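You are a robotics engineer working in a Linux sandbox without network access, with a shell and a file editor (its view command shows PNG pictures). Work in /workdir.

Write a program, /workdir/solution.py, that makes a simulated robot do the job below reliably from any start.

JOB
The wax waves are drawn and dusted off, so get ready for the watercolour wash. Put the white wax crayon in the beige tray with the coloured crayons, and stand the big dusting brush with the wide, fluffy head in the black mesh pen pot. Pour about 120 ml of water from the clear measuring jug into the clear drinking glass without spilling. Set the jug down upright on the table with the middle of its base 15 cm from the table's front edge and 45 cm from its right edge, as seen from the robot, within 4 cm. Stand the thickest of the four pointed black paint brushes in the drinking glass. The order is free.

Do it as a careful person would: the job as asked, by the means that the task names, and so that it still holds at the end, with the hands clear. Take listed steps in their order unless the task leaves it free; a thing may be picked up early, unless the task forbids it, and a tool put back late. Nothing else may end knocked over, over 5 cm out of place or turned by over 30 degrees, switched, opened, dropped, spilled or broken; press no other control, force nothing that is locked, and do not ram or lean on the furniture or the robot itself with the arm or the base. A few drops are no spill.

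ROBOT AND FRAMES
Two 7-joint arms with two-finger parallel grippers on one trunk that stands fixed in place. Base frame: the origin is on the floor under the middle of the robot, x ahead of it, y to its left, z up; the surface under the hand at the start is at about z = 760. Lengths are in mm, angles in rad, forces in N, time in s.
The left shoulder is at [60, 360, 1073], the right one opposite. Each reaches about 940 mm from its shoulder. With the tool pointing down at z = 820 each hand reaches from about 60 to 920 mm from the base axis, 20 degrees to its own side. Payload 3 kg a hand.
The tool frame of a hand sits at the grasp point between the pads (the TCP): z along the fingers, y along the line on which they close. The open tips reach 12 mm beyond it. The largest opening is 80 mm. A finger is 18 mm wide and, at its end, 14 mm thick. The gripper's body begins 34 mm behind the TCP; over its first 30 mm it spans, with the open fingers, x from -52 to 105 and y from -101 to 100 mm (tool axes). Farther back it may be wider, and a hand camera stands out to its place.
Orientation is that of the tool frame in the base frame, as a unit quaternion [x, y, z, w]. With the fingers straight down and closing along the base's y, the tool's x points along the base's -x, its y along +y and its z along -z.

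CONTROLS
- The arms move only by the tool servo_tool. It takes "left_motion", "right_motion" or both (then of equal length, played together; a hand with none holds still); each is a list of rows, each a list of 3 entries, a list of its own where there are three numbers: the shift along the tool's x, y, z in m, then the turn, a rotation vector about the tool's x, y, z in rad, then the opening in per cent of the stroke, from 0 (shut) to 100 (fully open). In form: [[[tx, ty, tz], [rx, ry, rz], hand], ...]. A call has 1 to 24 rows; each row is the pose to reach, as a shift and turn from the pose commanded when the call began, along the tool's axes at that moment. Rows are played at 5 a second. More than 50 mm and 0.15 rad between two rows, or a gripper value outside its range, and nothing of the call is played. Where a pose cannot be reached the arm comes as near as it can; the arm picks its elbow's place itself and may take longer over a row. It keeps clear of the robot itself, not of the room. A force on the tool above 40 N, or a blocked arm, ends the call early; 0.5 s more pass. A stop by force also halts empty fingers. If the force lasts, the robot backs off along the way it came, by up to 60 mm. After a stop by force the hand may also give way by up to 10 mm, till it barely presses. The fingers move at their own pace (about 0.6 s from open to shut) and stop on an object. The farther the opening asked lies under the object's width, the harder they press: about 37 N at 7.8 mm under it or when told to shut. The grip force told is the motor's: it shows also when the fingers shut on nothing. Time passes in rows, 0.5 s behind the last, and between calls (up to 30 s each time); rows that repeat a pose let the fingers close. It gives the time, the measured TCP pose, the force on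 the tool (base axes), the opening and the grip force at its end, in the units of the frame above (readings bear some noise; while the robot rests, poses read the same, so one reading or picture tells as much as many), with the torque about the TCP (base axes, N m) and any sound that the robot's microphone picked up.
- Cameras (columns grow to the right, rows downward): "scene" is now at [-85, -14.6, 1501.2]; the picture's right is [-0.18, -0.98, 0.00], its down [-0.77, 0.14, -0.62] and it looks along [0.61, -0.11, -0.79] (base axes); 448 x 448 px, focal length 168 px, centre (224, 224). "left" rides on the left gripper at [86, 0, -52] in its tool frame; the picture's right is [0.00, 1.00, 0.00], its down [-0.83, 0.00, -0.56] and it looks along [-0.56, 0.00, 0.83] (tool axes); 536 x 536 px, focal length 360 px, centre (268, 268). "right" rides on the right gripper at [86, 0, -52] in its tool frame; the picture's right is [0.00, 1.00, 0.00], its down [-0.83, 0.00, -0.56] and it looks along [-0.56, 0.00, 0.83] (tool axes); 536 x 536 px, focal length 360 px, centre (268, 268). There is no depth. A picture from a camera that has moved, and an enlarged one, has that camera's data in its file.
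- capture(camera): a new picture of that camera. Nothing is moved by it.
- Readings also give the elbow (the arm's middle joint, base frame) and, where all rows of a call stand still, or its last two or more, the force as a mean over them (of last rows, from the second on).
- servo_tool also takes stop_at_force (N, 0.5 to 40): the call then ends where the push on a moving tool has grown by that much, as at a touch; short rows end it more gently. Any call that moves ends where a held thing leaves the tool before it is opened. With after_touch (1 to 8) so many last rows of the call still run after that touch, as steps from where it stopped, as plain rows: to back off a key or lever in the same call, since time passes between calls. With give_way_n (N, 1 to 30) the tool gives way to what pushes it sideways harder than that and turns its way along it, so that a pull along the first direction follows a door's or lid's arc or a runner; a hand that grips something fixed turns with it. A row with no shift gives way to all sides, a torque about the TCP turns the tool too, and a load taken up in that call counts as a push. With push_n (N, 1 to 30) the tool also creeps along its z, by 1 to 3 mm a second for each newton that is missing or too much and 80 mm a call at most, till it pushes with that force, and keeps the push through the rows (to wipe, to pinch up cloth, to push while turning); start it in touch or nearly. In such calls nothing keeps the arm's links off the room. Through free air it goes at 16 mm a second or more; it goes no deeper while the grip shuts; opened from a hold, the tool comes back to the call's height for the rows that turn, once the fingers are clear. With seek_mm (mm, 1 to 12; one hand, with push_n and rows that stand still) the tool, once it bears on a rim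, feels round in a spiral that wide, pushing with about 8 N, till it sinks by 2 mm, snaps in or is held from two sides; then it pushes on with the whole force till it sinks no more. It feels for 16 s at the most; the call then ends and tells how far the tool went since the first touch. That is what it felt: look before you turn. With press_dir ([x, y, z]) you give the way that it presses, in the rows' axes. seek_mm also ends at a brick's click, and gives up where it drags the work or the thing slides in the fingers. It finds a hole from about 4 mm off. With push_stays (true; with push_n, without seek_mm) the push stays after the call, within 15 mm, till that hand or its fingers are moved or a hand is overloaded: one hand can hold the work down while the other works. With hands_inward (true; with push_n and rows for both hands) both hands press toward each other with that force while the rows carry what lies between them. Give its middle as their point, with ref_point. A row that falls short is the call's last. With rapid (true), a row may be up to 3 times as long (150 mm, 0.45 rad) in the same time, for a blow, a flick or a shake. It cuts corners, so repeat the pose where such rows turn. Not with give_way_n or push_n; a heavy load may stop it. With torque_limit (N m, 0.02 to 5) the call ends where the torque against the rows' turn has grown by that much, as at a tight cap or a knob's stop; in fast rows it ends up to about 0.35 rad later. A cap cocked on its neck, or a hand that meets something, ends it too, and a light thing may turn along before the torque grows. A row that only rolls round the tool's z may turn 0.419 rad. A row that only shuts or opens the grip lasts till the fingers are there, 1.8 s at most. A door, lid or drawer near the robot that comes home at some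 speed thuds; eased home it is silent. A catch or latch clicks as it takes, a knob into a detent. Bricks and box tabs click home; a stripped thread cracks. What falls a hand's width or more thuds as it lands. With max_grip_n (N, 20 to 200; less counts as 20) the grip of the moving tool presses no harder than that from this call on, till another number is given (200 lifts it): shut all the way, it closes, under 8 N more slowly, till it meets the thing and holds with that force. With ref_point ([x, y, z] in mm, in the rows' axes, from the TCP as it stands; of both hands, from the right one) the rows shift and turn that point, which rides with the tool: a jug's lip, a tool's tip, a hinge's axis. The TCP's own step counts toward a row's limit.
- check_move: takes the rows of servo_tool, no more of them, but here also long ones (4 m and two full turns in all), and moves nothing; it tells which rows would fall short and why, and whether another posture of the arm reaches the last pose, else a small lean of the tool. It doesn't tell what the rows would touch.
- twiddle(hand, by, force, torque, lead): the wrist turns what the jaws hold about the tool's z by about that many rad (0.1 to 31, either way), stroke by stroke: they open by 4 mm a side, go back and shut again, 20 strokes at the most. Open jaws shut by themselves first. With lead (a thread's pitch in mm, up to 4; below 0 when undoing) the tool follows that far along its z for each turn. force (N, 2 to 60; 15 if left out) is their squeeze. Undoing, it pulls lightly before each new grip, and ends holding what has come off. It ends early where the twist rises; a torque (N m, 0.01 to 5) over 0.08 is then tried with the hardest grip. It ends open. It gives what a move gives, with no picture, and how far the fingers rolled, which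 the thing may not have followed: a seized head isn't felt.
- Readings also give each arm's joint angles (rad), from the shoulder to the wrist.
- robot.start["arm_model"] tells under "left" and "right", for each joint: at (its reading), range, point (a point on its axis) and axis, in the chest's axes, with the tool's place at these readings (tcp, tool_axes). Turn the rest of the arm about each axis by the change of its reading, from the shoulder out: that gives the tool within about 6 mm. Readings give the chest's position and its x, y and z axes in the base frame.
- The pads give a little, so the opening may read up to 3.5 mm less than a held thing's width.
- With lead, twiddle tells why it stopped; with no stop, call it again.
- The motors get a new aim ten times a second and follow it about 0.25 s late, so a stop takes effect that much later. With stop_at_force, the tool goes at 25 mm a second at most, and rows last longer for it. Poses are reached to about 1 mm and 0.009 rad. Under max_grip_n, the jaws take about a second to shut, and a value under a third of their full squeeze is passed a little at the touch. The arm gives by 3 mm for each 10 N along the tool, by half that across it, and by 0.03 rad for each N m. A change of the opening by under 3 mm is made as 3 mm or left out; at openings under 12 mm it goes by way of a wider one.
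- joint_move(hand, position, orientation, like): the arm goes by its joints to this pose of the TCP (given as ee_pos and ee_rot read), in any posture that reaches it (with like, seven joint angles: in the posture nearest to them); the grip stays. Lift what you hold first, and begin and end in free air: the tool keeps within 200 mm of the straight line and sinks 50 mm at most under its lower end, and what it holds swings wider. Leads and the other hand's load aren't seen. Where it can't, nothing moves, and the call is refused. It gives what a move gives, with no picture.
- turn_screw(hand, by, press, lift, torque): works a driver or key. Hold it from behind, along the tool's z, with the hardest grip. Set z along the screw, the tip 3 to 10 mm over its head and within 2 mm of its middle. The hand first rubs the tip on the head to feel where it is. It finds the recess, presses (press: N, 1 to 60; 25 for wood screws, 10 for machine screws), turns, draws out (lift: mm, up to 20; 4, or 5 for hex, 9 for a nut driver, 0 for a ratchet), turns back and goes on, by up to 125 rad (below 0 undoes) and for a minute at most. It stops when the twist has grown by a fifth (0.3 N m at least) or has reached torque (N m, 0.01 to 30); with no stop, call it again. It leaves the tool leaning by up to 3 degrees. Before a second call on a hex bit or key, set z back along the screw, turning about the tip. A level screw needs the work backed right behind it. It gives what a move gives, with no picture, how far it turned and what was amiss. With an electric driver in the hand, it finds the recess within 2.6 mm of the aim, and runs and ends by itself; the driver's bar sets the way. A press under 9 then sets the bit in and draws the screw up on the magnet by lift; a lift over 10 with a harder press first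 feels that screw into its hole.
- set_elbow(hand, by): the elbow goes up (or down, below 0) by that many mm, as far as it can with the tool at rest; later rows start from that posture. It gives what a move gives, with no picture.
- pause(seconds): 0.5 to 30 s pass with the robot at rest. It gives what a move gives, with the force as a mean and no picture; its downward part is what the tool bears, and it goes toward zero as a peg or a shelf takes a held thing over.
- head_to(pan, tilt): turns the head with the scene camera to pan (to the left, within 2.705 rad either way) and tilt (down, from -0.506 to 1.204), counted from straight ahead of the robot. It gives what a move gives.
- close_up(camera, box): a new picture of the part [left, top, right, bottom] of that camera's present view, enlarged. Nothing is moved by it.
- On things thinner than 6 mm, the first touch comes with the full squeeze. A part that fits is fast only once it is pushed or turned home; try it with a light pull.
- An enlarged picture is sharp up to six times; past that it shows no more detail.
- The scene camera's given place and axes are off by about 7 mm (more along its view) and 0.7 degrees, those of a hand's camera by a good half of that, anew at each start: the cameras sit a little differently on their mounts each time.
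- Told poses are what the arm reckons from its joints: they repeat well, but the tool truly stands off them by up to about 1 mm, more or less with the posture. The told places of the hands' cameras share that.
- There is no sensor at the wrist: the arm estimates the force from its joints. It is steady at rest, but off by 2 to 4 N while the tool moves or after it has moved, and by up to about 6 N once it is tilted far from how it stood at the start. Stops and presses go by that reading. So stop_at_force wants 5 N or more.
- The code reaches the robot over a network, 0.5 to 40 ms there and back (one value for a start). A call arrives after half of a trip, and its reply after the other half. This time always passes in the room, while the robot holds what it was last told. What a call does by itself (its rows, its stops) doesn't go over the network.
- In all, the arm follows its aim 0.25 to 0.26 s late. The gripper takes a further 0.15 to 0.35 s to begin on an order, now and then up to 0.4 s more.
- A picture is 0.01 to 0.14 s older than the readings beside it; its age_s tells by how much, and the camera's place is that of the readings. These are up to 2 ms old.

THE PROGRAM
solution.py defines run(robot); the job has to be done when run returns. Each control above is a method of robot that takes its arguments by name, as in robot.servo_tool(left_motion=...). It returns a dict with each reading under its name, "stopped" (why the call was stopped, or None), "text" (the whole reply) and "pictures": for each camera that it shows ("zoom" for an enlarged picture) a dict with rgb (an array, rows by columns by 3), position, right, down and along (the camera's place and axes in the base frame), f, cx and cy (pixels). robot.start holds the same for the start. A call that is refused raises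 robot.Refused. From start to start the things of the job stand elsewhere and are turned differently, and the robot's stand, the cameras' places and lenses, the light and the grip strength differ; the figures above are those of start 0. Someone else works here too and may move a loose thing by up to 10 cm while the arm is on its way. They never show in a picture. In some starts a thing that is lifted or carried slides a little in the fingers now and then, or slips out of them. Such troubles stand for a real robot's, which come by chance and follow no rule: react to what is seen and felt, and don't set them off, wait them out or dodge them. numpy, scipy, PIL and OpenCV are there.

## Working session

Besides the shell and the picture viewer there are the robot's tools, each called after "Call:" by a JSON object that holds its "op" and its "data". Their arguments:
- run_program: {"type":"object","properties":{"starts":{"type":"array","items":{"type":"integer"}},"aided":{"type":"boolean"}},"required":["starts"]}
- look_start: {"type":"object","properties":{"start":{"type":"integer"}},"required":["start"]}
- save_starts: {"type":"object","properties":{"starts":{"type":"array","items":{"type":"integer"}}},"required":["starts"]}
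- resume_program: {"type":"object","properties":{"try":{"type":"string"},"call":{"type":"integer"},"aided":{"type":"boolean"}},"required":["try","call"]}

Start 0 reads:
t: 0.0
left_ee_pos: [515.7, 376.3, 1176.0]
left_ee_rot: [0.001, 1.0, 0.001, 0.0]
left_ft_force: [0.0, 0.0, 0.0]
left_wrist_torque: [0.0, 0.0, 0.0]
left_opening: 80.0
left_finger_force: 0.1
left_joint angles: [-0.005, -0.33, -0.026, 2.152, -0.01, 1.318, -0.03]
left_elbow: [36.0, 362.0, 1398.9]
right_ee_pos: [563.8, -177.6, 1155.8]
right_ee_rot: [0.0, 1.0, 0.0, 0.0]
right_ft_force: [0.0, 0.0, 0.0]
right_wrist_torque: [0.0, 0.0, 0.0]
right_opening: 80.0
right_finger_force: 0.0
right_joint angles: [0.251, -0.082, 0.093, 1.946, 0.009, 1.278, 0.342]
right_elbow: [112.1, -339.2, 1395.1]
chest position: [-0.1, 0.1, 1073.0]
chest axes: [[1.0, -0.0002, 0.0], [0.0002, 1.0, 0.0], [0.0, 0.0, 1.0]]
head pan, tilt: [-0.183, 0.906]
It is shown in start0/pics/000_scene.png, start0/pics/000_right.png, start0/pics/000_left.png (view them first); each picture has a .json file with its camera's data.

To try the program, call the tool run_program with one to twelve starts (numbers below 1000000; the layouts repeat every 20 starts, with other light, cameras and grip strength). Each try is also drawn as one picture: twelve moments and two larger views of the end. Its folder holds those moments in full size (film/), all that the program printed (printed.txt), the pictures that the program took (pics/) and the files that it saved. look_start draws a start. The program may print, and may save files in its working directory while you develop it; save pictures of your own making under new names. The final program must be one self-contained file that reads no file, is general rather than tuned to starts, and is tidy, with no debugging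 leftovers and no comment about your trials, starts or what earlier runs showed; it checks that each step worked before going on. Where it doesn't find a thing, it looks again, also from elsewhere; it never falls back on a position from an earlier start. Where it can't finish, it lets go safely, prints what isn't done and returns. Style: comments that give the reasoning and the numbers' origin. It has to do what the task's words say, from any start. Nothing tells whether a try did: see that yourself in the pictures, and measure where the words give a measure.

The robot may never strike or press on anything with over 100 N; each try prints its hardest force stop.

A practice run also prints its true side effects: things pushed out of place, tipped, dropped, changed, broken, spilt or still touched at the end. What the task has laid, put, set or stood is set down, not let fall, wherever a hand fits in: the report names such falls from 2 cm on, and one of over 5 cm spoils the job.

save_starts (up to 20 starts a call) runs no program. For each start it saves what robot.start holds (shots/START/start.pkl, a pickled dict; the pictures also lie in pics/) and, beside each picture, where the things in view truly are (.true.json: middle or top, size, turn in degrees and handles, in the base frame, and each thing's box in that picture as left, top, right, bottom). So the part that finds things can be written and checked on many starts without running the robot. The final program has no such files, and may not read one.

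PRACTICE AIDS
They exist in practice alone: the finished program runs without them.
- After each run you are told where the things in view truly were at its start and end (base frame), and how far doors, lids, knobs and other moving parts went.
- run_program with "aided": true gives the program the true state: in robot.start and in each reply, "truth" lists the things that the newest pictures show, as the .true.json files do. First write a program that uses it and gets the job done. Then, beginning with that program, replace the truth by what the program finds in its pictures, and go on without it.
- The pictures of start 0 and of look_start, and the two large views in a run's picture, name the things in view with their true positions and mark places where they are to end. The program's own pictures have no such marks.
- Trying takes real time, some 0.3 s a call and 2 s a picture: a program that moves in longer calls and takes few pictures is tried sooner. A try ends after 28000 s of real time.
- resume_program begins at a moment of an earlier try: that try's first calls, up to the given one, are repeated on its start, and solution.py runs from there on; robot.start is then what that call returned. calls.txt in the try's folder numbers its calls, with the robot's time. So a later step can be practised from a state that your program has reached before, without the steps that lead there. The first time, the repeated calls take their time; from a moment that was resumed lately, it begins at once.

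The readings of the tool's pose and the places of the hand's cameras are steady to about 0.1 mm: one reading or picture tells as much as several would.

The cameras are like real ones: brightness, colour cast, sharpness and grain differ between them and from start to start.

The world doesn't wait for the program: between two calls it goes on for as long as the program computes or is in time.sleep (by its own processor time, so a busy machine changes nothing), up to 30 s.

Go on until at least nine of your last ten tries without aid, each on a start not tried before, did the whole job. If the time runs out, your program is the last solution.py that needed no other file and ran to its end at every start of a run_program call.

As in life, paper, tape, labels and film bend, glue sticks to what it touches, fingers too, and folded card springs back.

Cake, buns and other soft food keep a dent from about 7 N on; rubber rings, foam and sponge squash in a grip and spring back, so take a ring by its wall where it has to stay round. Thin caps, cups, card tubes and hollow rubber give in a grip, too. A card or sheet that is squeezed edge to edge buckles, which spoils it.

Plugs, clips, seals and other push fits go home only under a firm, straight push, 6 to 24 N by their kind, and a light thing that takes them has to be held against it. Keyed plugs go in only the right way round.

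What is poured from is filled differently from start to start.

```bash
cd /workdir && ls -laR . | head -50 && cat start0/pics/*.json; nproc; free -g; python3 -c "import cv2, numpy, scipy; print(cv2.__version__, numpy.__version__, scipy.__version__)"; pip list 2>/dev/null
```

```text
.:
total 16
drwxr-xr-x  4 agent agent 4096 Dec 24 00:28 .
drwxr-xr-x 22 root  root  4096 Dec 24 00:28 ..
drwxr-xr-x  2 agent agent 4096 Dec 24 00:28 pics
drwxr-xr-x  3 agent agent 4096 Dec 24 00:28 start0

./pics:
total 8
drwxr-xr-x 2 agent agent 4096 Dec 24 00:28 .
drwxr-xr-x 4 agent agent 4096 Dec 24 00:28 ..

./start0:
total 12
drwxr-xr-x 3 agent agent 4096 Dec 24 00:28 .
drwxr-xr-x 4 agent agent 4096 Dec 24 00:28 ..
drwxr-xr-x 2 agent agent 4096 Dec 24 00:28 pics

./start0/pics:
total 1092
drwxr-xr-x 2 agent agent   4096 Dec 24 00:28 .
drwxr-xr-x 3 agent agent   4096 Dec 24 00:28 ..
-rw-r--r-- 1 agent agent    193 Jan  1  1970 000_left.json
-rw-r--r-- 1 agent agent 414444 Jan  1  1970 000_left.png
-rw-r--r-- 1 agent agent    195 Jan  1  1970 000_right.json
-rw-r--r-- 1 agent agent 386408 Jan  1  1970 000_right.png
-rw-r--r-- 1 agent agent    197 Jan  1  1970 000_scene.json
-rw-r--r-- 1 agent agent 287963 Jan  1  1970 000_scene.png
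{"position": [429.9, 377.0, 1228.1], "right": [0.0003, 1.0, 0.0007], "down": [0.8271, -0.0006, 0.5619], "along": [0.5619, 0.0004, -0.8271], "f": 359.6, "cx": 268.0, "cy": 268.0, "age_s": 0.039}{"position": [477.0, -178.2, 1207.6], "right": [-0.0017, 1.0, -0.0005], "down": [0.8277, 0.0017, 0.5612], "along": [0.5612, 0.0006, -0.8277], "f": 359.6, "cx": 268.0, "cy": 268.0, "age_s": 0.027}{"position": [-85.0, -14.6, 1501.2], "right": [-0.1828, -0.9831, 0.0], "down": [-0.7732, 0.1438, -0.6177], "along": [0.6073, -0.1129, -0.7864], "f": 168.5, "cx": 224.0, "cy": 224.0, "age_s": 0.034}2
               total        used        free      shared  buff/cache   available
Mem:               3           0           3           0           0           3
Swap:              0           0           0
4.12.0 2.3.5 1.16.1
```

View /workdir/start0/pics/000_scene.png

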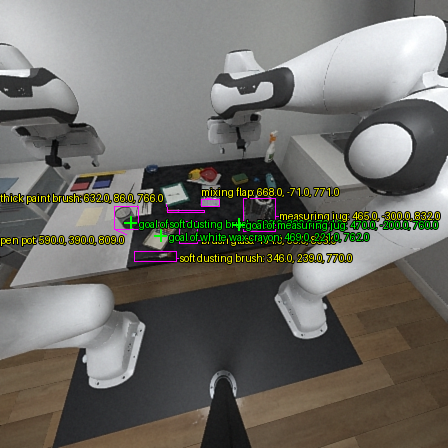

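View /workdir/start0/pics/000_right.png

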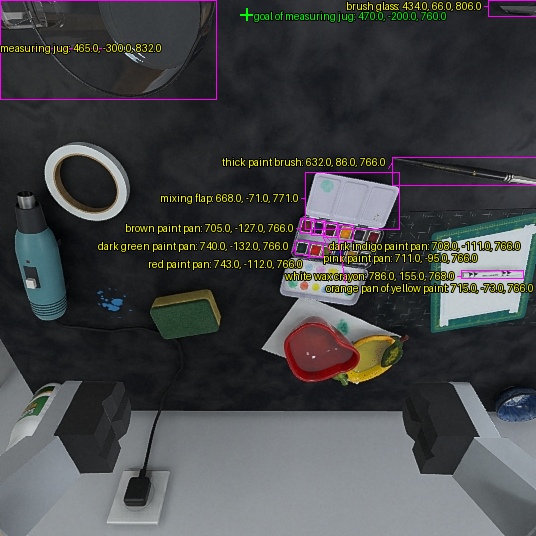

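View /workdir/start0/pics/000_left.png

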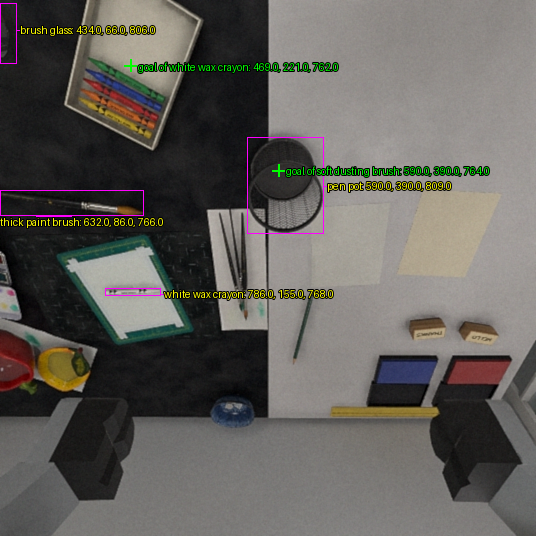

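Call:
{"op": "save_starts", "data": {"starts": [0,1,2,3,4,5,6,7,8,9,10,11,12,13,14,15,16,17,18,19]}}

```text
shots/0: start.pkl, pics/000_scene.true.json, pics/000_right.true.json, pics/000_left.true.json
shots/1: start.pkl, pics/000_scene.true.json, pics/000_right.true.json, pics/000_left.true.json
shots/2: start.pkl, pics/000_scene.true.json, pics/000_right.true.json, pics/000_left.true.json
shots/3: start.pkl, pics/000_scene.true.json, pics/000_right.true.json, pics/000_left.true.json
shots/4: start.pkl, pics/000_scene.true.json, pics/000_right.true.json, pics/000_left.true.json
shots/5: start.pkl, pics/000_scene.true.json, pics/000_right.true.json, pics/000_left.true.json
shots/6: start.pkl, pics/000_scene.true.json, pics/000_right.true.json, pics/000_left.true.json
shots/7: start.pkl, pics/000_scene.true.json, pics/000_right.true.json, pics/000_left.true.json
shots/8: start.pkl, pics/000_scene.true.json, pics/000_right.true.json, pics/000_left.true.json
shots/9: start.pkl, pics/000_scene.true.json, pics/000_right.true.json, pics/000_left.true.json
shots/10: start.pkl, pics/000_scene.true.json, pics/000_right.true.json, pics/000_left.true.json
shots/11: start.pkl, pics/000_scene.true.json, pics/000_right.true.json, pics/000_left.true.json
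shots/12: start.pkl, pics/000_scene.true.json, pics/000_right.true.json, pics/000_left.true.json
shots/13: start.pkl, pics/000_scene.true.json, pics/000_right.true.json, pics/000_left.true.json
shots/14: start.pkl, pics/000_scene.true.json, pics/000_right.true.json, pics/000_left.true.json
shots/15: start.pkl, pics/000_scene.true.json, pics/000_right.true.json, pics/000_left.true.json
shots/16: start.pkl, pics/000_scene.true.json, pics/000_right.true.json, pics/000_left.true.json
shots/17: start.pkl, pics/000_scene.true.json, pics/000_right.true.json, pics/000_left.true.json
shots/18: start.pkl, pics/000_scene.true.json, pics/000_right.true.json, pics/000_left.true.json
shots/19: start.pkl, pics/000_scene.true.json, pics/000_right.true.json, pics/000_left.true.json
```

```bash
cd /workdir && cat > /tmp/a.py <<'E'
import json,pickle,numpy as np
names=['white wax crayon','crayon tray','soft dusting brush','pen pot','measuring jug','brush glass','front of the craft table','thick paint brush']
T={}
for s in range(20):
    T[s]={}
    for c in ['scene','left','right']:
        for t in json.load(open(f'shots/{s}/pics/000_{c}.true.json'))['things']:
            if t['name']=='pen pot' and 'top' in t: continue
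            T[s][t['name']]=t
for n in names:
    print(n)
    for s in range(20):
        t=T[s].get(n)
        if t: print('  ',s,t.get('centre',t.get('top')),t['size'],t['yaw'],t.get('tilt'),t.get('foot_top_z'),t.get('handles',''))
        else: print('  ',s,None)
for s in range(20):
    d=pickle.load(open(f'shots/{s}/start.pkl','rb'))
    print(s,d['left_ee_pos'],d['right_ee_pos'],d['chest position'],d['head pan, tilt'],[ (c,p['f']) for c,p in d['pictures'].items()], d['pictures']['scene']['position'])
print(set(n for s in T for n in T[s]))
E
python3 /tmp/a.py
cat > /tmp/b.py <<'E'
import pickle,numpy as np,cv2
for g in range(5):
    rows=[]
    for s in range(g*4,g*4+4):
        d=pickle.load(open(f'shots/{s}/start.pkl','rb'))['pictures']
        sc=cv2.resize(d['scene']['rgb'][100:320,60:330],(658,536),interpolation=cv2.INTER_CUBIC)
        rows.append(np.hstack([sc,d['left']['rgb'][::-1,::-1],d['right']['rgb'][::-1,::-1]])[70:])
    cv2.imwrite(f'/tmp/m{g}.png',np.vstack(rows)[:,:,::-1])
E
python3 /tmp/b.py
```

```text
white wax crayon
   0 [786.0, 155.0, 768.0] [88.0, 8.0, 8.0] 93.0 0 [764.0, 772.0] 
   1 [736.0, 105.0, 768.0] [88.0, 8.0, 8.0] 93.0 0 [764.0, 772.0] 
   2 [786.0, 105.0, 768.0] [88.0, 8.0, 8.0] 93.0 0 [764.0, 772.0] 
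   3 [736.0, 5.0, 768.0] [88.0, 8.0, 8.0] 93.0 0 [764.0, 772.0] 
   4 [686.0, 55.0, 768.0] [88.0, 8.0, 8.0] 93.0 0 [764.0, 772.0] 
   5 [786.0, 5.0, 768.0] [88.0, 8.0, 8.0] 93.0 0 [764.0, 772.0] 
   6 [736.0, 55.0, 768.0] [88.0, 8.0, 8.0] 93.0 0 [764.0, 772.0] 
   7 [736.0, 155.0, 768.0] [88.0, 8.0, 8.0] 93.0 0 [764.0, 772.0] 
   8 [736.0, 5.0, 768.0] [88.0, 8.0, 8.0] 93.0 0 [764.0, 772.0] 
   9 [736.0, 155.0, 768.0] [88.0, 8.0, 8.0] 93.0 0 [764.0, 772.0] 
   10 [786.0, 155.0, 768.0] [88.0, 8.0, 8.0] 93.0 0 [764.0, 772.0] 
   11 [836.0, 55.0, 768.0] [88.0, 8.0, 8.0] 93.0 0 [764.0, 772.0] 
   12 [786.0, 205.0, 768.0] [88.0, 8.0, 8.0] 93.0 0 [764.0, 772.0] 
   13 [736.0, 105.0, 768.0] [88.0, 8.0, 8.0] 93.0 0 [764.0, 772.0] 
   14 [836.0, 205.0, 768.0] [88.0, 8.0, 8.0] 93.0 0 [764.0, 772.0] 
   15 [686.0, 55.0, 768.0] [88.0, 8.0, 8.0] 93.0 0 [764.0, 772.0] 
   16 [786.0, 5.0, 768.0] [88.0, 8.0, 8.0] 93.0 0 [764.0, 772.0] 
   17 [786.0, 5.0, 768.0] [88.0, 8.0, 8.0] 93.0 0 [764.0, 772.0] 
   18 [786.0, 105.0, 768.0] [88.0, 8.0, 8.0] 93.0 0 [764.0, 772.0] 
   19 [786.0, 105.0, 768.0] [88.0, 8.0, 8.0] 93.0 0 [764.0, 772.0] 
crayon tray
   0 [469.0, 221.0, 762.0] [142.0, 97.0] 151.0 None None 
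   1 [394.0, 397.0, 769.0] [150.0, 105.0, 18.0] -124.0 0 [760.0, 778.0] 
   2 [510.0, 157.0, 762.0] [142.0, 97.0] -79.0 None None 
   3 [344.0, 272.0, 762.0] [142.0, 97.0] -69.0 None None 
   4 [346.0, 40.0, 762.0] [142.0, 97.0] -40.0 None None 
   5 [447.0, 237.0, 769.0] [150.0, 105.0, 18.0] 66.0 0 [760.0, 778.0] 
   6 [471.0, 125.0, 762.0] [142.0, 97.0] 80.0 None None 
   7 [468.0, 276.0, 762.0] [142.0, 97.0] -99.0 None None 
   8 [358.0, 276.0, 762.0] [142.0, 97.0] 104.0 None None 
   9 [415.0, 419.0, 762.0] [142.0, 97.0] 87.0 None None 
   10 [460.0, 413.0, 769.0] [150.0, 105.0, 18.0] 109.0 0 [760.0, 778.0] 
   11 [439.0, 293.0, 769.0] [150.0, 105.0, 18.0] -91.0 0 [760.0, 778.0] 
   12 [471.0, 340.0, 762.0] [142.0, 97.0] 99.0 None None 
   13 [466.0, 173.0, 769.0] [150.0, 105.0, 18.0] -73.0 0 [760.0, 778.0] 
   14 [565.0, 284.0, 762.0] [142.0, 97.0] 15.0 None None 
   15 [439.0, 107.0, 762.0] [142.0, 97.0] -87.0 None None 
   16 [381.0, 258.0, 762.0] [142.0, 97.0] -1.0 None None 
   17 [452.0, 254.0, 769.0] [150.0, 105.0, 18.0] 2.0 0 [760.0, 778.0] 
   18 [446.0, 393.0, 762.0] [142.0, 97.0] 75.0 None None 
   19 [496.0, 224.0, 769.0] [150.0, 105.0, 18.0] -65.0 0 [760.0, 778.0] 
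soft dusting brush
   0 [346.0, 239.0, 770.0] [198.0, 31.0, 31.0] -92.0 3 [749.0, 792.0] 
   1 [313.0, -13.0, 770.0] [198.0, 31.0, 31.0] 112.0 3 [749.0, 792.0] 
   2 [381.0, 286.0, 770.0] [198.0, 31.0, 31.0] 91.0 3 [749.0, 792.0] 
   3 [347.0, -41.0, 770.0] [198.0, 31.0, 31.0] 68.0 3 [749.0, 792.0] 
   4 [329.0, 284.0, 770.0] [198.0, 31.0, 31.0] -12.0 3 [749.0, 792.0] 
   5 [362.0, 15.0, 770.0] [198.0, 31.0, 31.0] 104.0 3 [749.0, 792.0] 
   6 [310.0, 237.0, 770.0] [198.0, 31.0, 31.0] 73.0 3 [749.0, 792.0] 
   7 [297.0, 120.0, 770.0] [198.0, 31.0, 31.0] -84.0 3 [749.0, 792.0] 
   8 [297.0, 52.0, 770.0] [198.0, 31.0, 31.0] 87.0 3 [749.0, 792.0] 
   9 [330.0, 180.0, 770.0] [198.0, 31.0, 31.0] -90.0 3 [749.0, 792.0] 
   10 [386.0, 35.0, 770.0] [198.0, 31.0, 31.0] -94.0 3 [749.0, 792.0] 
   11 [394.0, -22.0, 770.0] [198.0, 31.0, 31.0] 87.0 3 [749.0, 792.0] 
   12 [349.0, 228.0, 770.0] [198.0, 31.0, 31.0] 82.0 3 [749.0, 792.0] 
   13 [301.0, 0.0, 770.0] [198.0, 31.0, 31.0] -92.0 3 [749.0, 792.0] 
   14 [423.0, -16.0, 770.0] [198.0, 31.0, 31.0] 91.0 3 [749.0, 792.0] 
   15 [265.0, 192.0, 770.0] [198.0, 31.0, 31.0] 69.0 3 [749.0, 792.0] 
   16 [380.0, 30.0, 770.0] [198.0, 31.0, 31.0] -90.0 3 [749.0, 792.0] 
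   17 [380.0, 30.0, 770.0] [198.0, 31.0, 31.0] -90.0 3 [749.0, 792.0] 
   18 [388.0, 110.0, 770.0] [198.0, 31.0, 31.0] 94.0 3 [749.0, 792.0] 
   19 [356.0, 186.0, 770.0] [198.0, 31.0, 31.0] -84.0 3 [749.0, 792.0] 
pen pot
   0 [590.0, 390.0, 809.0] [80.0, 80.0, 98.0] -90.0 0 [760.0, 858.0] 
   1 [540.0, 340.0, 809.0] [80.0, 80.0, 98.0] -90.0 0 [760.0, 858.0] 
   2 [590.0, 340.0, 809.0] [80.0, 80.0, 98.0] -90.0 0 [760.0, 858.0] 
   3 [528.0, 253.0, 809.0] [80.0, 80.0, 98.0] -165.0 0 [760.0, 858.0] 
   4 [475.0, 401.0, 809.0] [80.0, 80.0, 98.0] 104.0 0 [760.0, 858.0] 
   5 [590.0, 240.0, 809.0] [80.0, 80.0, 98.0] -90.0 0 [760.0, 858.0] 
   6 [540.0, 290.0, 809.0] [80.0, 80.0, 98.0] -90.0 0 [760.0, 858.0] 
   7 [529.0, 434.0, 809.0] [80.0, 80.0, 98.0] 86.0 0 [760.0, 858.0] 
   8 [538.0, 339.0, 809.0] [80.0, 80.0, 98.0] -175.0 0 [760.0, 858.0] 
   9 [531.0, 349.0, 809.0] [80.0, 80.0, 98.0] 96.0 0 [760.0, 858.0] 
   10 [590.0, 390.0, 809.0] [80.0, 80.0, 98.0] -90.0 0 [760.0, 858.0] 
   11 [642.0, 315.0, 809.0] [80.0, 80.0, 98.0] 92.0 0 [760.0, 858.0] 
   12 [590.0, 440.0, 809.0] [80.0, 80.0, 98.0] -90.0 0 [760.0, 858.0] 
   13 [529.0, 367.0, 809.0] [80.0, 80.0, 98.0] -15.0 0 [760.0, 858.0] 
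   14 None
   15 [490.0, 290.0, 809.0] [80.0, 80.0, 98.0] -90.0 0 [760.0, 858.0] 
   16 [586.0, 251.0, 809.0] [80.0, 80.0, 98.0] -172.0 0 [760.0, 858.0] 
   17 [589.0, 326.0, 809.0] [80.0, 80.0, 98.0] 83.0 0 [760.0, 858.0] 
   18 [582.0, 323.0, 809.0] [80.0, 80.0, 98.0] -76.0 0 [760.0, 858.0] 
   19 [578.0, 380.0, 809.0] [80.0, 80.0, 98.0] 104.0 0 [760.0, 858.0] 
measuring jug
   0 [465.0, -300.0, 832.0] [173.0, 120.0, 145.0] -87.0 0 [760.0, 905.0] [[468.0, -380.0, 840.0]]
   1 [383.0, -194.0, 832.0] [173.0, 120.0, 145.0] 5.0 0 [760.0, 905.0] [[463.0, -187.0, 840.0]]
   2 [502.0, -167.0, 832.0] [173.0, 120.0, 145.0] -113.0 0 [760.0, 905.0] [[471.0, -241.0, 840.0]]
   3 [394.0, -295.0, 832.0] [173.0, 120.0, 145.0] 72.0 0 [760.0, 905.0] [[418.0, -219.0, 840.0]]
   4 [430.0, -230.0, 832.0] [173.0, 120.0, 145.0] -155.0 0 [760.0, 905.0] [[357.0, -265.0, 840.0]]
   5 [413.0, -336.0, 832.0] [173.0, 120.0, 145.0] -39.0 0 [760.0, 905.0] [[476.0, -387.0, 840.0]]
   6 [476.0, -374.0, 832.0] [173.0, 120.0, 145.0] 6.0 0 [760.0, 905.0] [[556.0, -366.0, 840.0]]
   7 [384.0, -183.0, 832.0] [173.0, 120.0, 145.0] 170.0 0 [760.0, 905.0] [[304.0, -169.0, 840.0]]
   8 [379.0, -410.0, 832.0] [173.0, 120.0, 145.0] 85.0 0 [760.0, 905.0] [[386.0, -330.0, 840.0]]
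   9 [488.0, -207.0, 832.0] [173.0, 120.0, 145.0] 44.0 0 [760.0, 905.0] [[546.0, -151.0, 840.0]]
   10 [527.0, -132.0, 832.0] [173.0, 120.0, 145.0] 87.0 0 [760.0, 905.0] [[530.0, -52.0, 840.0]]
   11 [564.0, -221.0, 832.0] [173.0, 120.0, 145.0] 94.0 0 [760.0, 905.0] [[559.0, -141.0, 840.0]]
   12 [478.0, -57.0, 832.0] [173.0, 120.0, 145.0] 64.0 0 [760.0, 905.0] [[513.0, 16.0, 840.0]]
   13 [368.0, -256.0, 832.0] [173.0, 120.0, 145.0] 30.0 0 [760.0, 905.0] [[437.0, -215.0, 840.0]]
   14 [603.0, 3.0, 832.0] [173.0, 120.0, 145.0] -168.0 0 [760.0, 905.0] [[524.0, -15.0, 840.0]]
   15 [388.0, -319.0, 832.0] [173.0, 120.0, 145.0] -46.0 0 [760.0, 905.0] [[444.0, -376.0, 840.0]]
   16 [534.0, -350.0, 832.0] [173.0, 120.0, 145.0] 167.0 0 [760.0, 905.0] [[455.0, -332.0, 840.0]]
   17 [429.0, -416.0, 832.0] [173.0, 120.0, 145.0] 177.0 0 [760.0, 905.0] [[349.0, -412.0, 840.0]]
   18 [400.0, -311.0, 832.0] [173.0, 120.0, 145.0] 15.0 0 [760.0, 905.0] [[478.0, -291.0, 840.0]]
   19 [410.0, -315.0, 832.0] [173.0, 120.0, 145.0] -61.0 0 [760.0, 905.0] [[449.0, -385.0, 840.0]]
brush glass
   0 [434.0, 66.0, 806.0] [80.0, 78.0, 92.0] -30.0 0 [760.0, 852.0] 
   1 [388.0, 224.0, 806.0] [80.0, 78.0, 92.0] 85.0 0 [760.0, 852.0] 
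   2 [354.0, 86.0, 806.0] [80.0, 78.0, 92.0] -6.0 0 [760.0, 852.0] 
   3 [477.0, -46.0, 806.0] [80.0, 78.0, 92.0] 32.0 0 [760.0, 852.0] 
   4 [261.0, -115.0, 806.0] [80.0, 78.0, 92.0] 106.0 0 [760.0, 852.0] 
   5 [481.0, -13.0, 806.0] [80.0, 78.0, 92.0] 151.0 0 [760.0, 852.0] 
   6 [491.0, -71.0, 806.0] [80.0, 78.0, 92.0] -146.0 0 [760.0, 852.0] 
   7 [443.0, 85.0, 806.0] [80.0, 78.0, 92.0] -166.0 0 [760.0, 852.0] 
   8 [432.0, -79.0, 806.0] [80.0, 78.0, 92.0] 32.0 0 [760.0, 852.0] 
   9 [411.0, 65.0, 806.0] [80.0, 78.0, 92.0] 18.0 0 [760.0, 852.0] 
   10 [543.0, 170.0, 806.0] [80.0, 78.0, 92.0] 17.0 0 [760.0, 852.0] 
   11 [483.0, -29.0, 806.0] [80.0, 78.0, 92.0] -173.0 0 [760.0, 852.0] 
   12 [449.0, 116.0, 772.0] [49.0, 49.0] -101.0 None None 
   13 [445.0, -42.0, 806.0] [80.0, 78.0, 92.0] -22.0 0 [760.0, 852.0] 
   14 [404.0, 158.0, 806.0] [80.0, 78.0, 92.0] 14.0 0 [760.0, 852.0] 
   15 [319.0, -43.0, 806.0] [80.0, 78.0, 92.0] 1.0 0 [760.0, 852.0] 
   16 [456.0, -73.0, 772.0] [49.0, 49.0] -170.0 None None 
   17 [525.0, -96.0, 772.0] [49.0, 49.0] 101.0 None None 
   18 [475.0, 12.0, 806.0] [80.0, 78.0, 92.0] 113.0 0 [760.0, 852.0] 
   19 [472.0, 51.0, 806.0] [80.0, 78.0, 92.0] -135.0 0 [760.0, 852.0] 
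front of the craft table
   0 [455.0, 100.0, 760.0] [1460.0, 240.0] -90.0 None None 
   1 [405.0, 50.0, 760.0] [1460.0, 240.0] -90.0 None None 
   2 [455.0, 50.0, 760.0] [1460.0, 240.0] -90.0 None None 
   3 [405.0, -50.0, 760.0] [1460.0, 240.0] -90.0 None None 
   4 [355.0, 0.0, 760.0] [1460.0, 240.0] -90.0 None None 
   5 [455.0, -50.0, 760.0] [1460.0, 240.0] -90.0 None None 
   6 [405.0, 0.0, 760.0] [1460.0, 240.0] -90.0 None None 
   7 [405.0, 100.0, 760.0] [1460.0, 240.0] -90.0 None None 
   8 [405.0, -50.0, 760.0] [1460.0, 240.0] -90.0 None None 
   9 [405.0, 100.0, 760.0] [1460.0, 240.0] -90.0 None None 
   10 [455.0, 100.0, 760.0] [1460.0, 240.0] -90.0 None None 
   11 [505.0, 0.0, 760.0] [1460.0, 240.0] -90.0 None None 
   12 [455.0, 150.0, 760.0] [1460.0, 240.0] -90.0 None None 
   13 [405.0, 50.0, 760.0] [1460.0, 240.0] -90.0 None None 
   14 [505.0, 150.0, 760.0] [1460.0, 240.0] -90.0 None None 
   15 [355.0, 0.0, 760.0] [1460.0, 240.0] -90.0 None None 
   16 [455.0, -50.0, 760.0] [1460.0, 240.0] -90.0 None None 
   17 [455.0, -50.0, 760.0] [1460.0, 240.0] -90.0 None None 
   18 [455.0, 50.0, 760.0] [1460.0, 240.0] -90.0 None None 
   19 [455.0, 50.0, 760.0] [1460.0, 240.0] -90.0 None None 
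thick paint brush
   0 [632.0, 86.0, 766.0] [225.0, 11.0, 11.0] 81.0 0 [759.0, 772.0] 
   1 [535.0, 38.0, 766.0] [225.0, 11.0, 11.0] -74.0 0 [759.0, 772.0] 
   2 [605.0, 130.0, 766.0] [225.0, 11.0, 11.0] 86.0 0 [759.0, 772.0] 
   3 [562.0, -9.0, 766.0] [225.0, 11.0, 11.0] -86.0 0 [759.0, 772.0] 
   4 [537.0, 67.0, 766.0] [225.0, 11.0, 11.0] 73.0 0 [759.0, 772.0] 
   5 [603.0, -34.0, 766.0] [225.0, 11.0, 11.0] 75.0 0 [759.0, 772.0] 
   6 [570.0, 99.0, 766.0] [225.0, 11.0, 11.0] -90.0 0 [759.0, 772.0] 
   7 [569.0, 70.0, 766.0] [225.0, 11.0, 11.0] -105.0 0 [759.0, 772.0] 
   8 [541.0, -125.0, 766.0] [225.0, 11.0, 11.0] -75.0 0 [759.0, 772.0] 
   9 [552.0, 49.0, 766.0] [225.0, 11.0, 11.0] 81.0 0 [759.0, 772.0] 
   10 [620.0, 199.0, 766.0] [225.0, 11.0, 11.0] -90.0 0 [759.0, 772.0] 
   11 [670.0, 99.0, 766.0] [225.0, 11.0, 11.0] -90.0 0 [759.0, 772.0] 
   12 [628.0, 209.0, 766.0] [225.0, 11.0, 11.0] -85.0 0 [759.0, 772.0] 
   13 [581.0, 114.0, 766.0] [225.0, 11.0, 11.0] -89.0 0 [759.0, 772.0] 
   14 [670.0, 249.0, 766.0] [225.0, 11.0, 11.0] -90.0 0 [759.0, 772.0] 
   15 [520.0, 99.0, 766.0] [225.0, 11.0, 11.0] -90.0 0 [759.0, 772.0] 
   16 [592.0, -91.0, 766.0] [225.0, 11.0, 11.0] 115.0 0 [759.0, 772.0] 
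   17 [588.0, 108.0, 766.0] [225.0, 11.0, 11.0] -88.0 0 [759.0, 772.0] 
   18 [611.0, 117.0, 766.0] [225.0, 11.0, 11.0] 121.0 0 [759.0, 772.0] 
   19 [641.0, 19.0, 766.0] [225.0, 11.0, 11.0] 91.0 0 [759.0, 772.0] 
0 [515.7, 376.3, 1176.0] [563.8, -177.6, 1155.8] [-0.1, 0.1, 1073.0] [-0.183, 0.906] [('scene', 168.5), ('right', 359.6), ('left', 359.6)] [ -85.   -14.6 1501.2]
1 [496.2, 288.8, 1083.9] [407.1, -53.9, 1104.0] [-0.0, -0.0, 1073.0] [0.035, 1.005] [('scene', 226.3), ('right', 359.6), ('left', 359.6)] [ -90.3    2.6 1493.5]
2 [505.3, 323.6, 1123.4] [628.1, -189.7, 1123.5] [0.1, -0.0, 1073.0] [-0.161, 0.723] [('scene', 176.8), ('right', 359.6), ('left', 359.6)] [ -75.   -14.4 1516.9]
3 [659.0, 165.9, 1137.9] [470.9, -206.6, 1108.3] [0.0, 0.1, 1073.0] [-0.04, 1.025] [('scene', 204.7), ('right', 359.6), ('left', 359.6)] [ -91.7   -3.  1492.1]
4 [549.1, 191.8, 1108.1] [655.0, -190.5, 1148.7] [0.1, -0.0, 1073.1] [0.01, 0.845] [('scene', 204.1), ('right', 359.6), ('left', 359.6)] [-8.0100e+01  8.0000e-01  1.5062e+03]
5 [531.1, 222.6, 1124.5] [605.0, -240.7, 1166.8] [0.1, -0.2, 1073.1] [0.086, 0.841] [('scene', 201.2), ('right', 359.6), ('left', 359.6)] [ -77.1    7.4 1502.9]
6 [570.0, 230.9, 1179.0] [646.0, -266.7, 1143.4] [0.2, 0.1, 1073.0] [0.023, 0.888] [('scene', 215.7), ('right', 359.6), ('left', 359.6)] [ -82.7    1.9 1502.6]
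7 [566.3, 384.7, 1156.7] [576.4, -73.0, 1193.0] [-0.2, 0.0, 1072.8] [-0.162, 0.909] [('scene', 205.6), ('right', 359.6), ('left', 359.6)] [ -85.   -12.9 1500.9]
8 [505.8, 177.1, 1154.8] [570.1, -367.8, 1172.6] [-0.1, -0.0, 1072.9] [-0.035, 0.984] [('scene', 222.9), ('right', 359.6), ('left', 359.6)] [ -88.9   -2.6 1495.1]
9 [499.1, 349.2, 1187.7] [590.6, -82.2, 1159.1] [-0.0, -0.0, 1073.1] [-0.103, 0.866] [('scene', 226.6), ('right', 359.6), ('left', 359.6)] [ -81.8   -8.5 1504.5]
10 [525.9, 409.7, 1151.4] [639.6, -161.4, 1164.3] [0.1, -0.2, 1073.0] [-0.115, 0.948] [('scene', 225.5), ('right', 359.6), ('left', 359.6)] [ -86.9   -8.9 1497.9]
11 [563.3, 261.9, 1090.8] [601.0, -201.1, 1094.5] [-0.2, 0.1, 1073.1] [0.024, 0.834] [('scene', 224.5), ('right', 359.6), ('left', 359.6)] [ -79.5    2.  1507. ]
12 [535.4, 432.4, 1175.2] [528.5, -17.8, 1108.6] [0.1, 0.1, 1073.2] [-0.112, 1.059] [('scene', 176.2), ('right', 359.6), ('left', 359.6)] [ -94.6   -7.8 1489.5]
13 [514.3, 253.0, 1093.3] [490.8, -246.0, 1115.1] [-0.1, -0.3, 1073.1] [0.045, 0.922] [('scene', 204.6), ('right', 359.6), ('left', 359.6)] [ -84.9    3.6 1499.9]
14 [404.0, 351.8, 1114.2] [599.6, -107.6, 1109.5] [-0.2, -0.1, 1073.1] [-0.166, 0.836] [('scene', 171.2), ('right', 359.6), ('left', 359.6)] [ -80.9  -13.9 1506.8]
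15 [586.6, 232.0, 1104.9] [480.7, -220.9, 1143.7] [0.1, 0.1, 1072.9] [-0.01, 1.0] [('scene', 225.9), ('right', 359.6), ('left', 359.6)] [-8.9900e+01 -8.0000e-01  1.4939e+03]
16 [543.3, 192.9, 1187.3] [509.9, -228.1, 1180.0] [0.1, 0.1, 1072.8] [0.117, 0.712] [('scene', 181.4), ('right', 359.6), ('left', 359.6)] [ -74.    10.6 1517.8]
17 [473.4, 224.1, 1093.5] [566.7, -239.1, 1111.7] [-0.0, -0.1, 1072.8] [0.065, 0.777] [('scene', 219.3), ('right', 359.6), ('left', 359.6)] [ -76.6    5.6 1512.1]
18 [525.2, 353.1, 1174.8] [638.7, -158.4, 1141.9] [-0.2, 0.0, 1073.1] [-0.12, 0.77] [('scene', 184.3), ('right', 359.6), ('left', 359.6)] [ -76.8  -10.6 1512.6]
19 [484.2, 239.8, 1083.3] [526.5, -168.3, 1113.0] [-0.1, 0.1, 1072.9] [-0.22, 0.897] [('scene', 191.1), ('right', 359.6), ('left', 359.6)] [ -85.1  -17.6 1501.9]
{'crayon tray', 'orange pan of yellow paint', 'red paint pan', 'yellow wax crayon', 'measuring jug', 'white wax crayon', 'medium paint brush', 'left-edge tape strip', 'orange wax crayon', 'crimson paint pan', 'front of the craft table', 'thin paint brush', 'pink paint pan', 'dark green paint pan', 'soft dusting brush', 'brush glass', 'blue wax crayon', 'narrow brush towel', 'red wax crayon', 'blue paint pan', 'brown paint pan', 'pen pot', 'dark indigo paint pan', 'thick paint brush', 'mixing flap', 'olive pan of lemon paint', 'fine paint brush', 'dark violet paint pan', 'green wax crayon'}
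```

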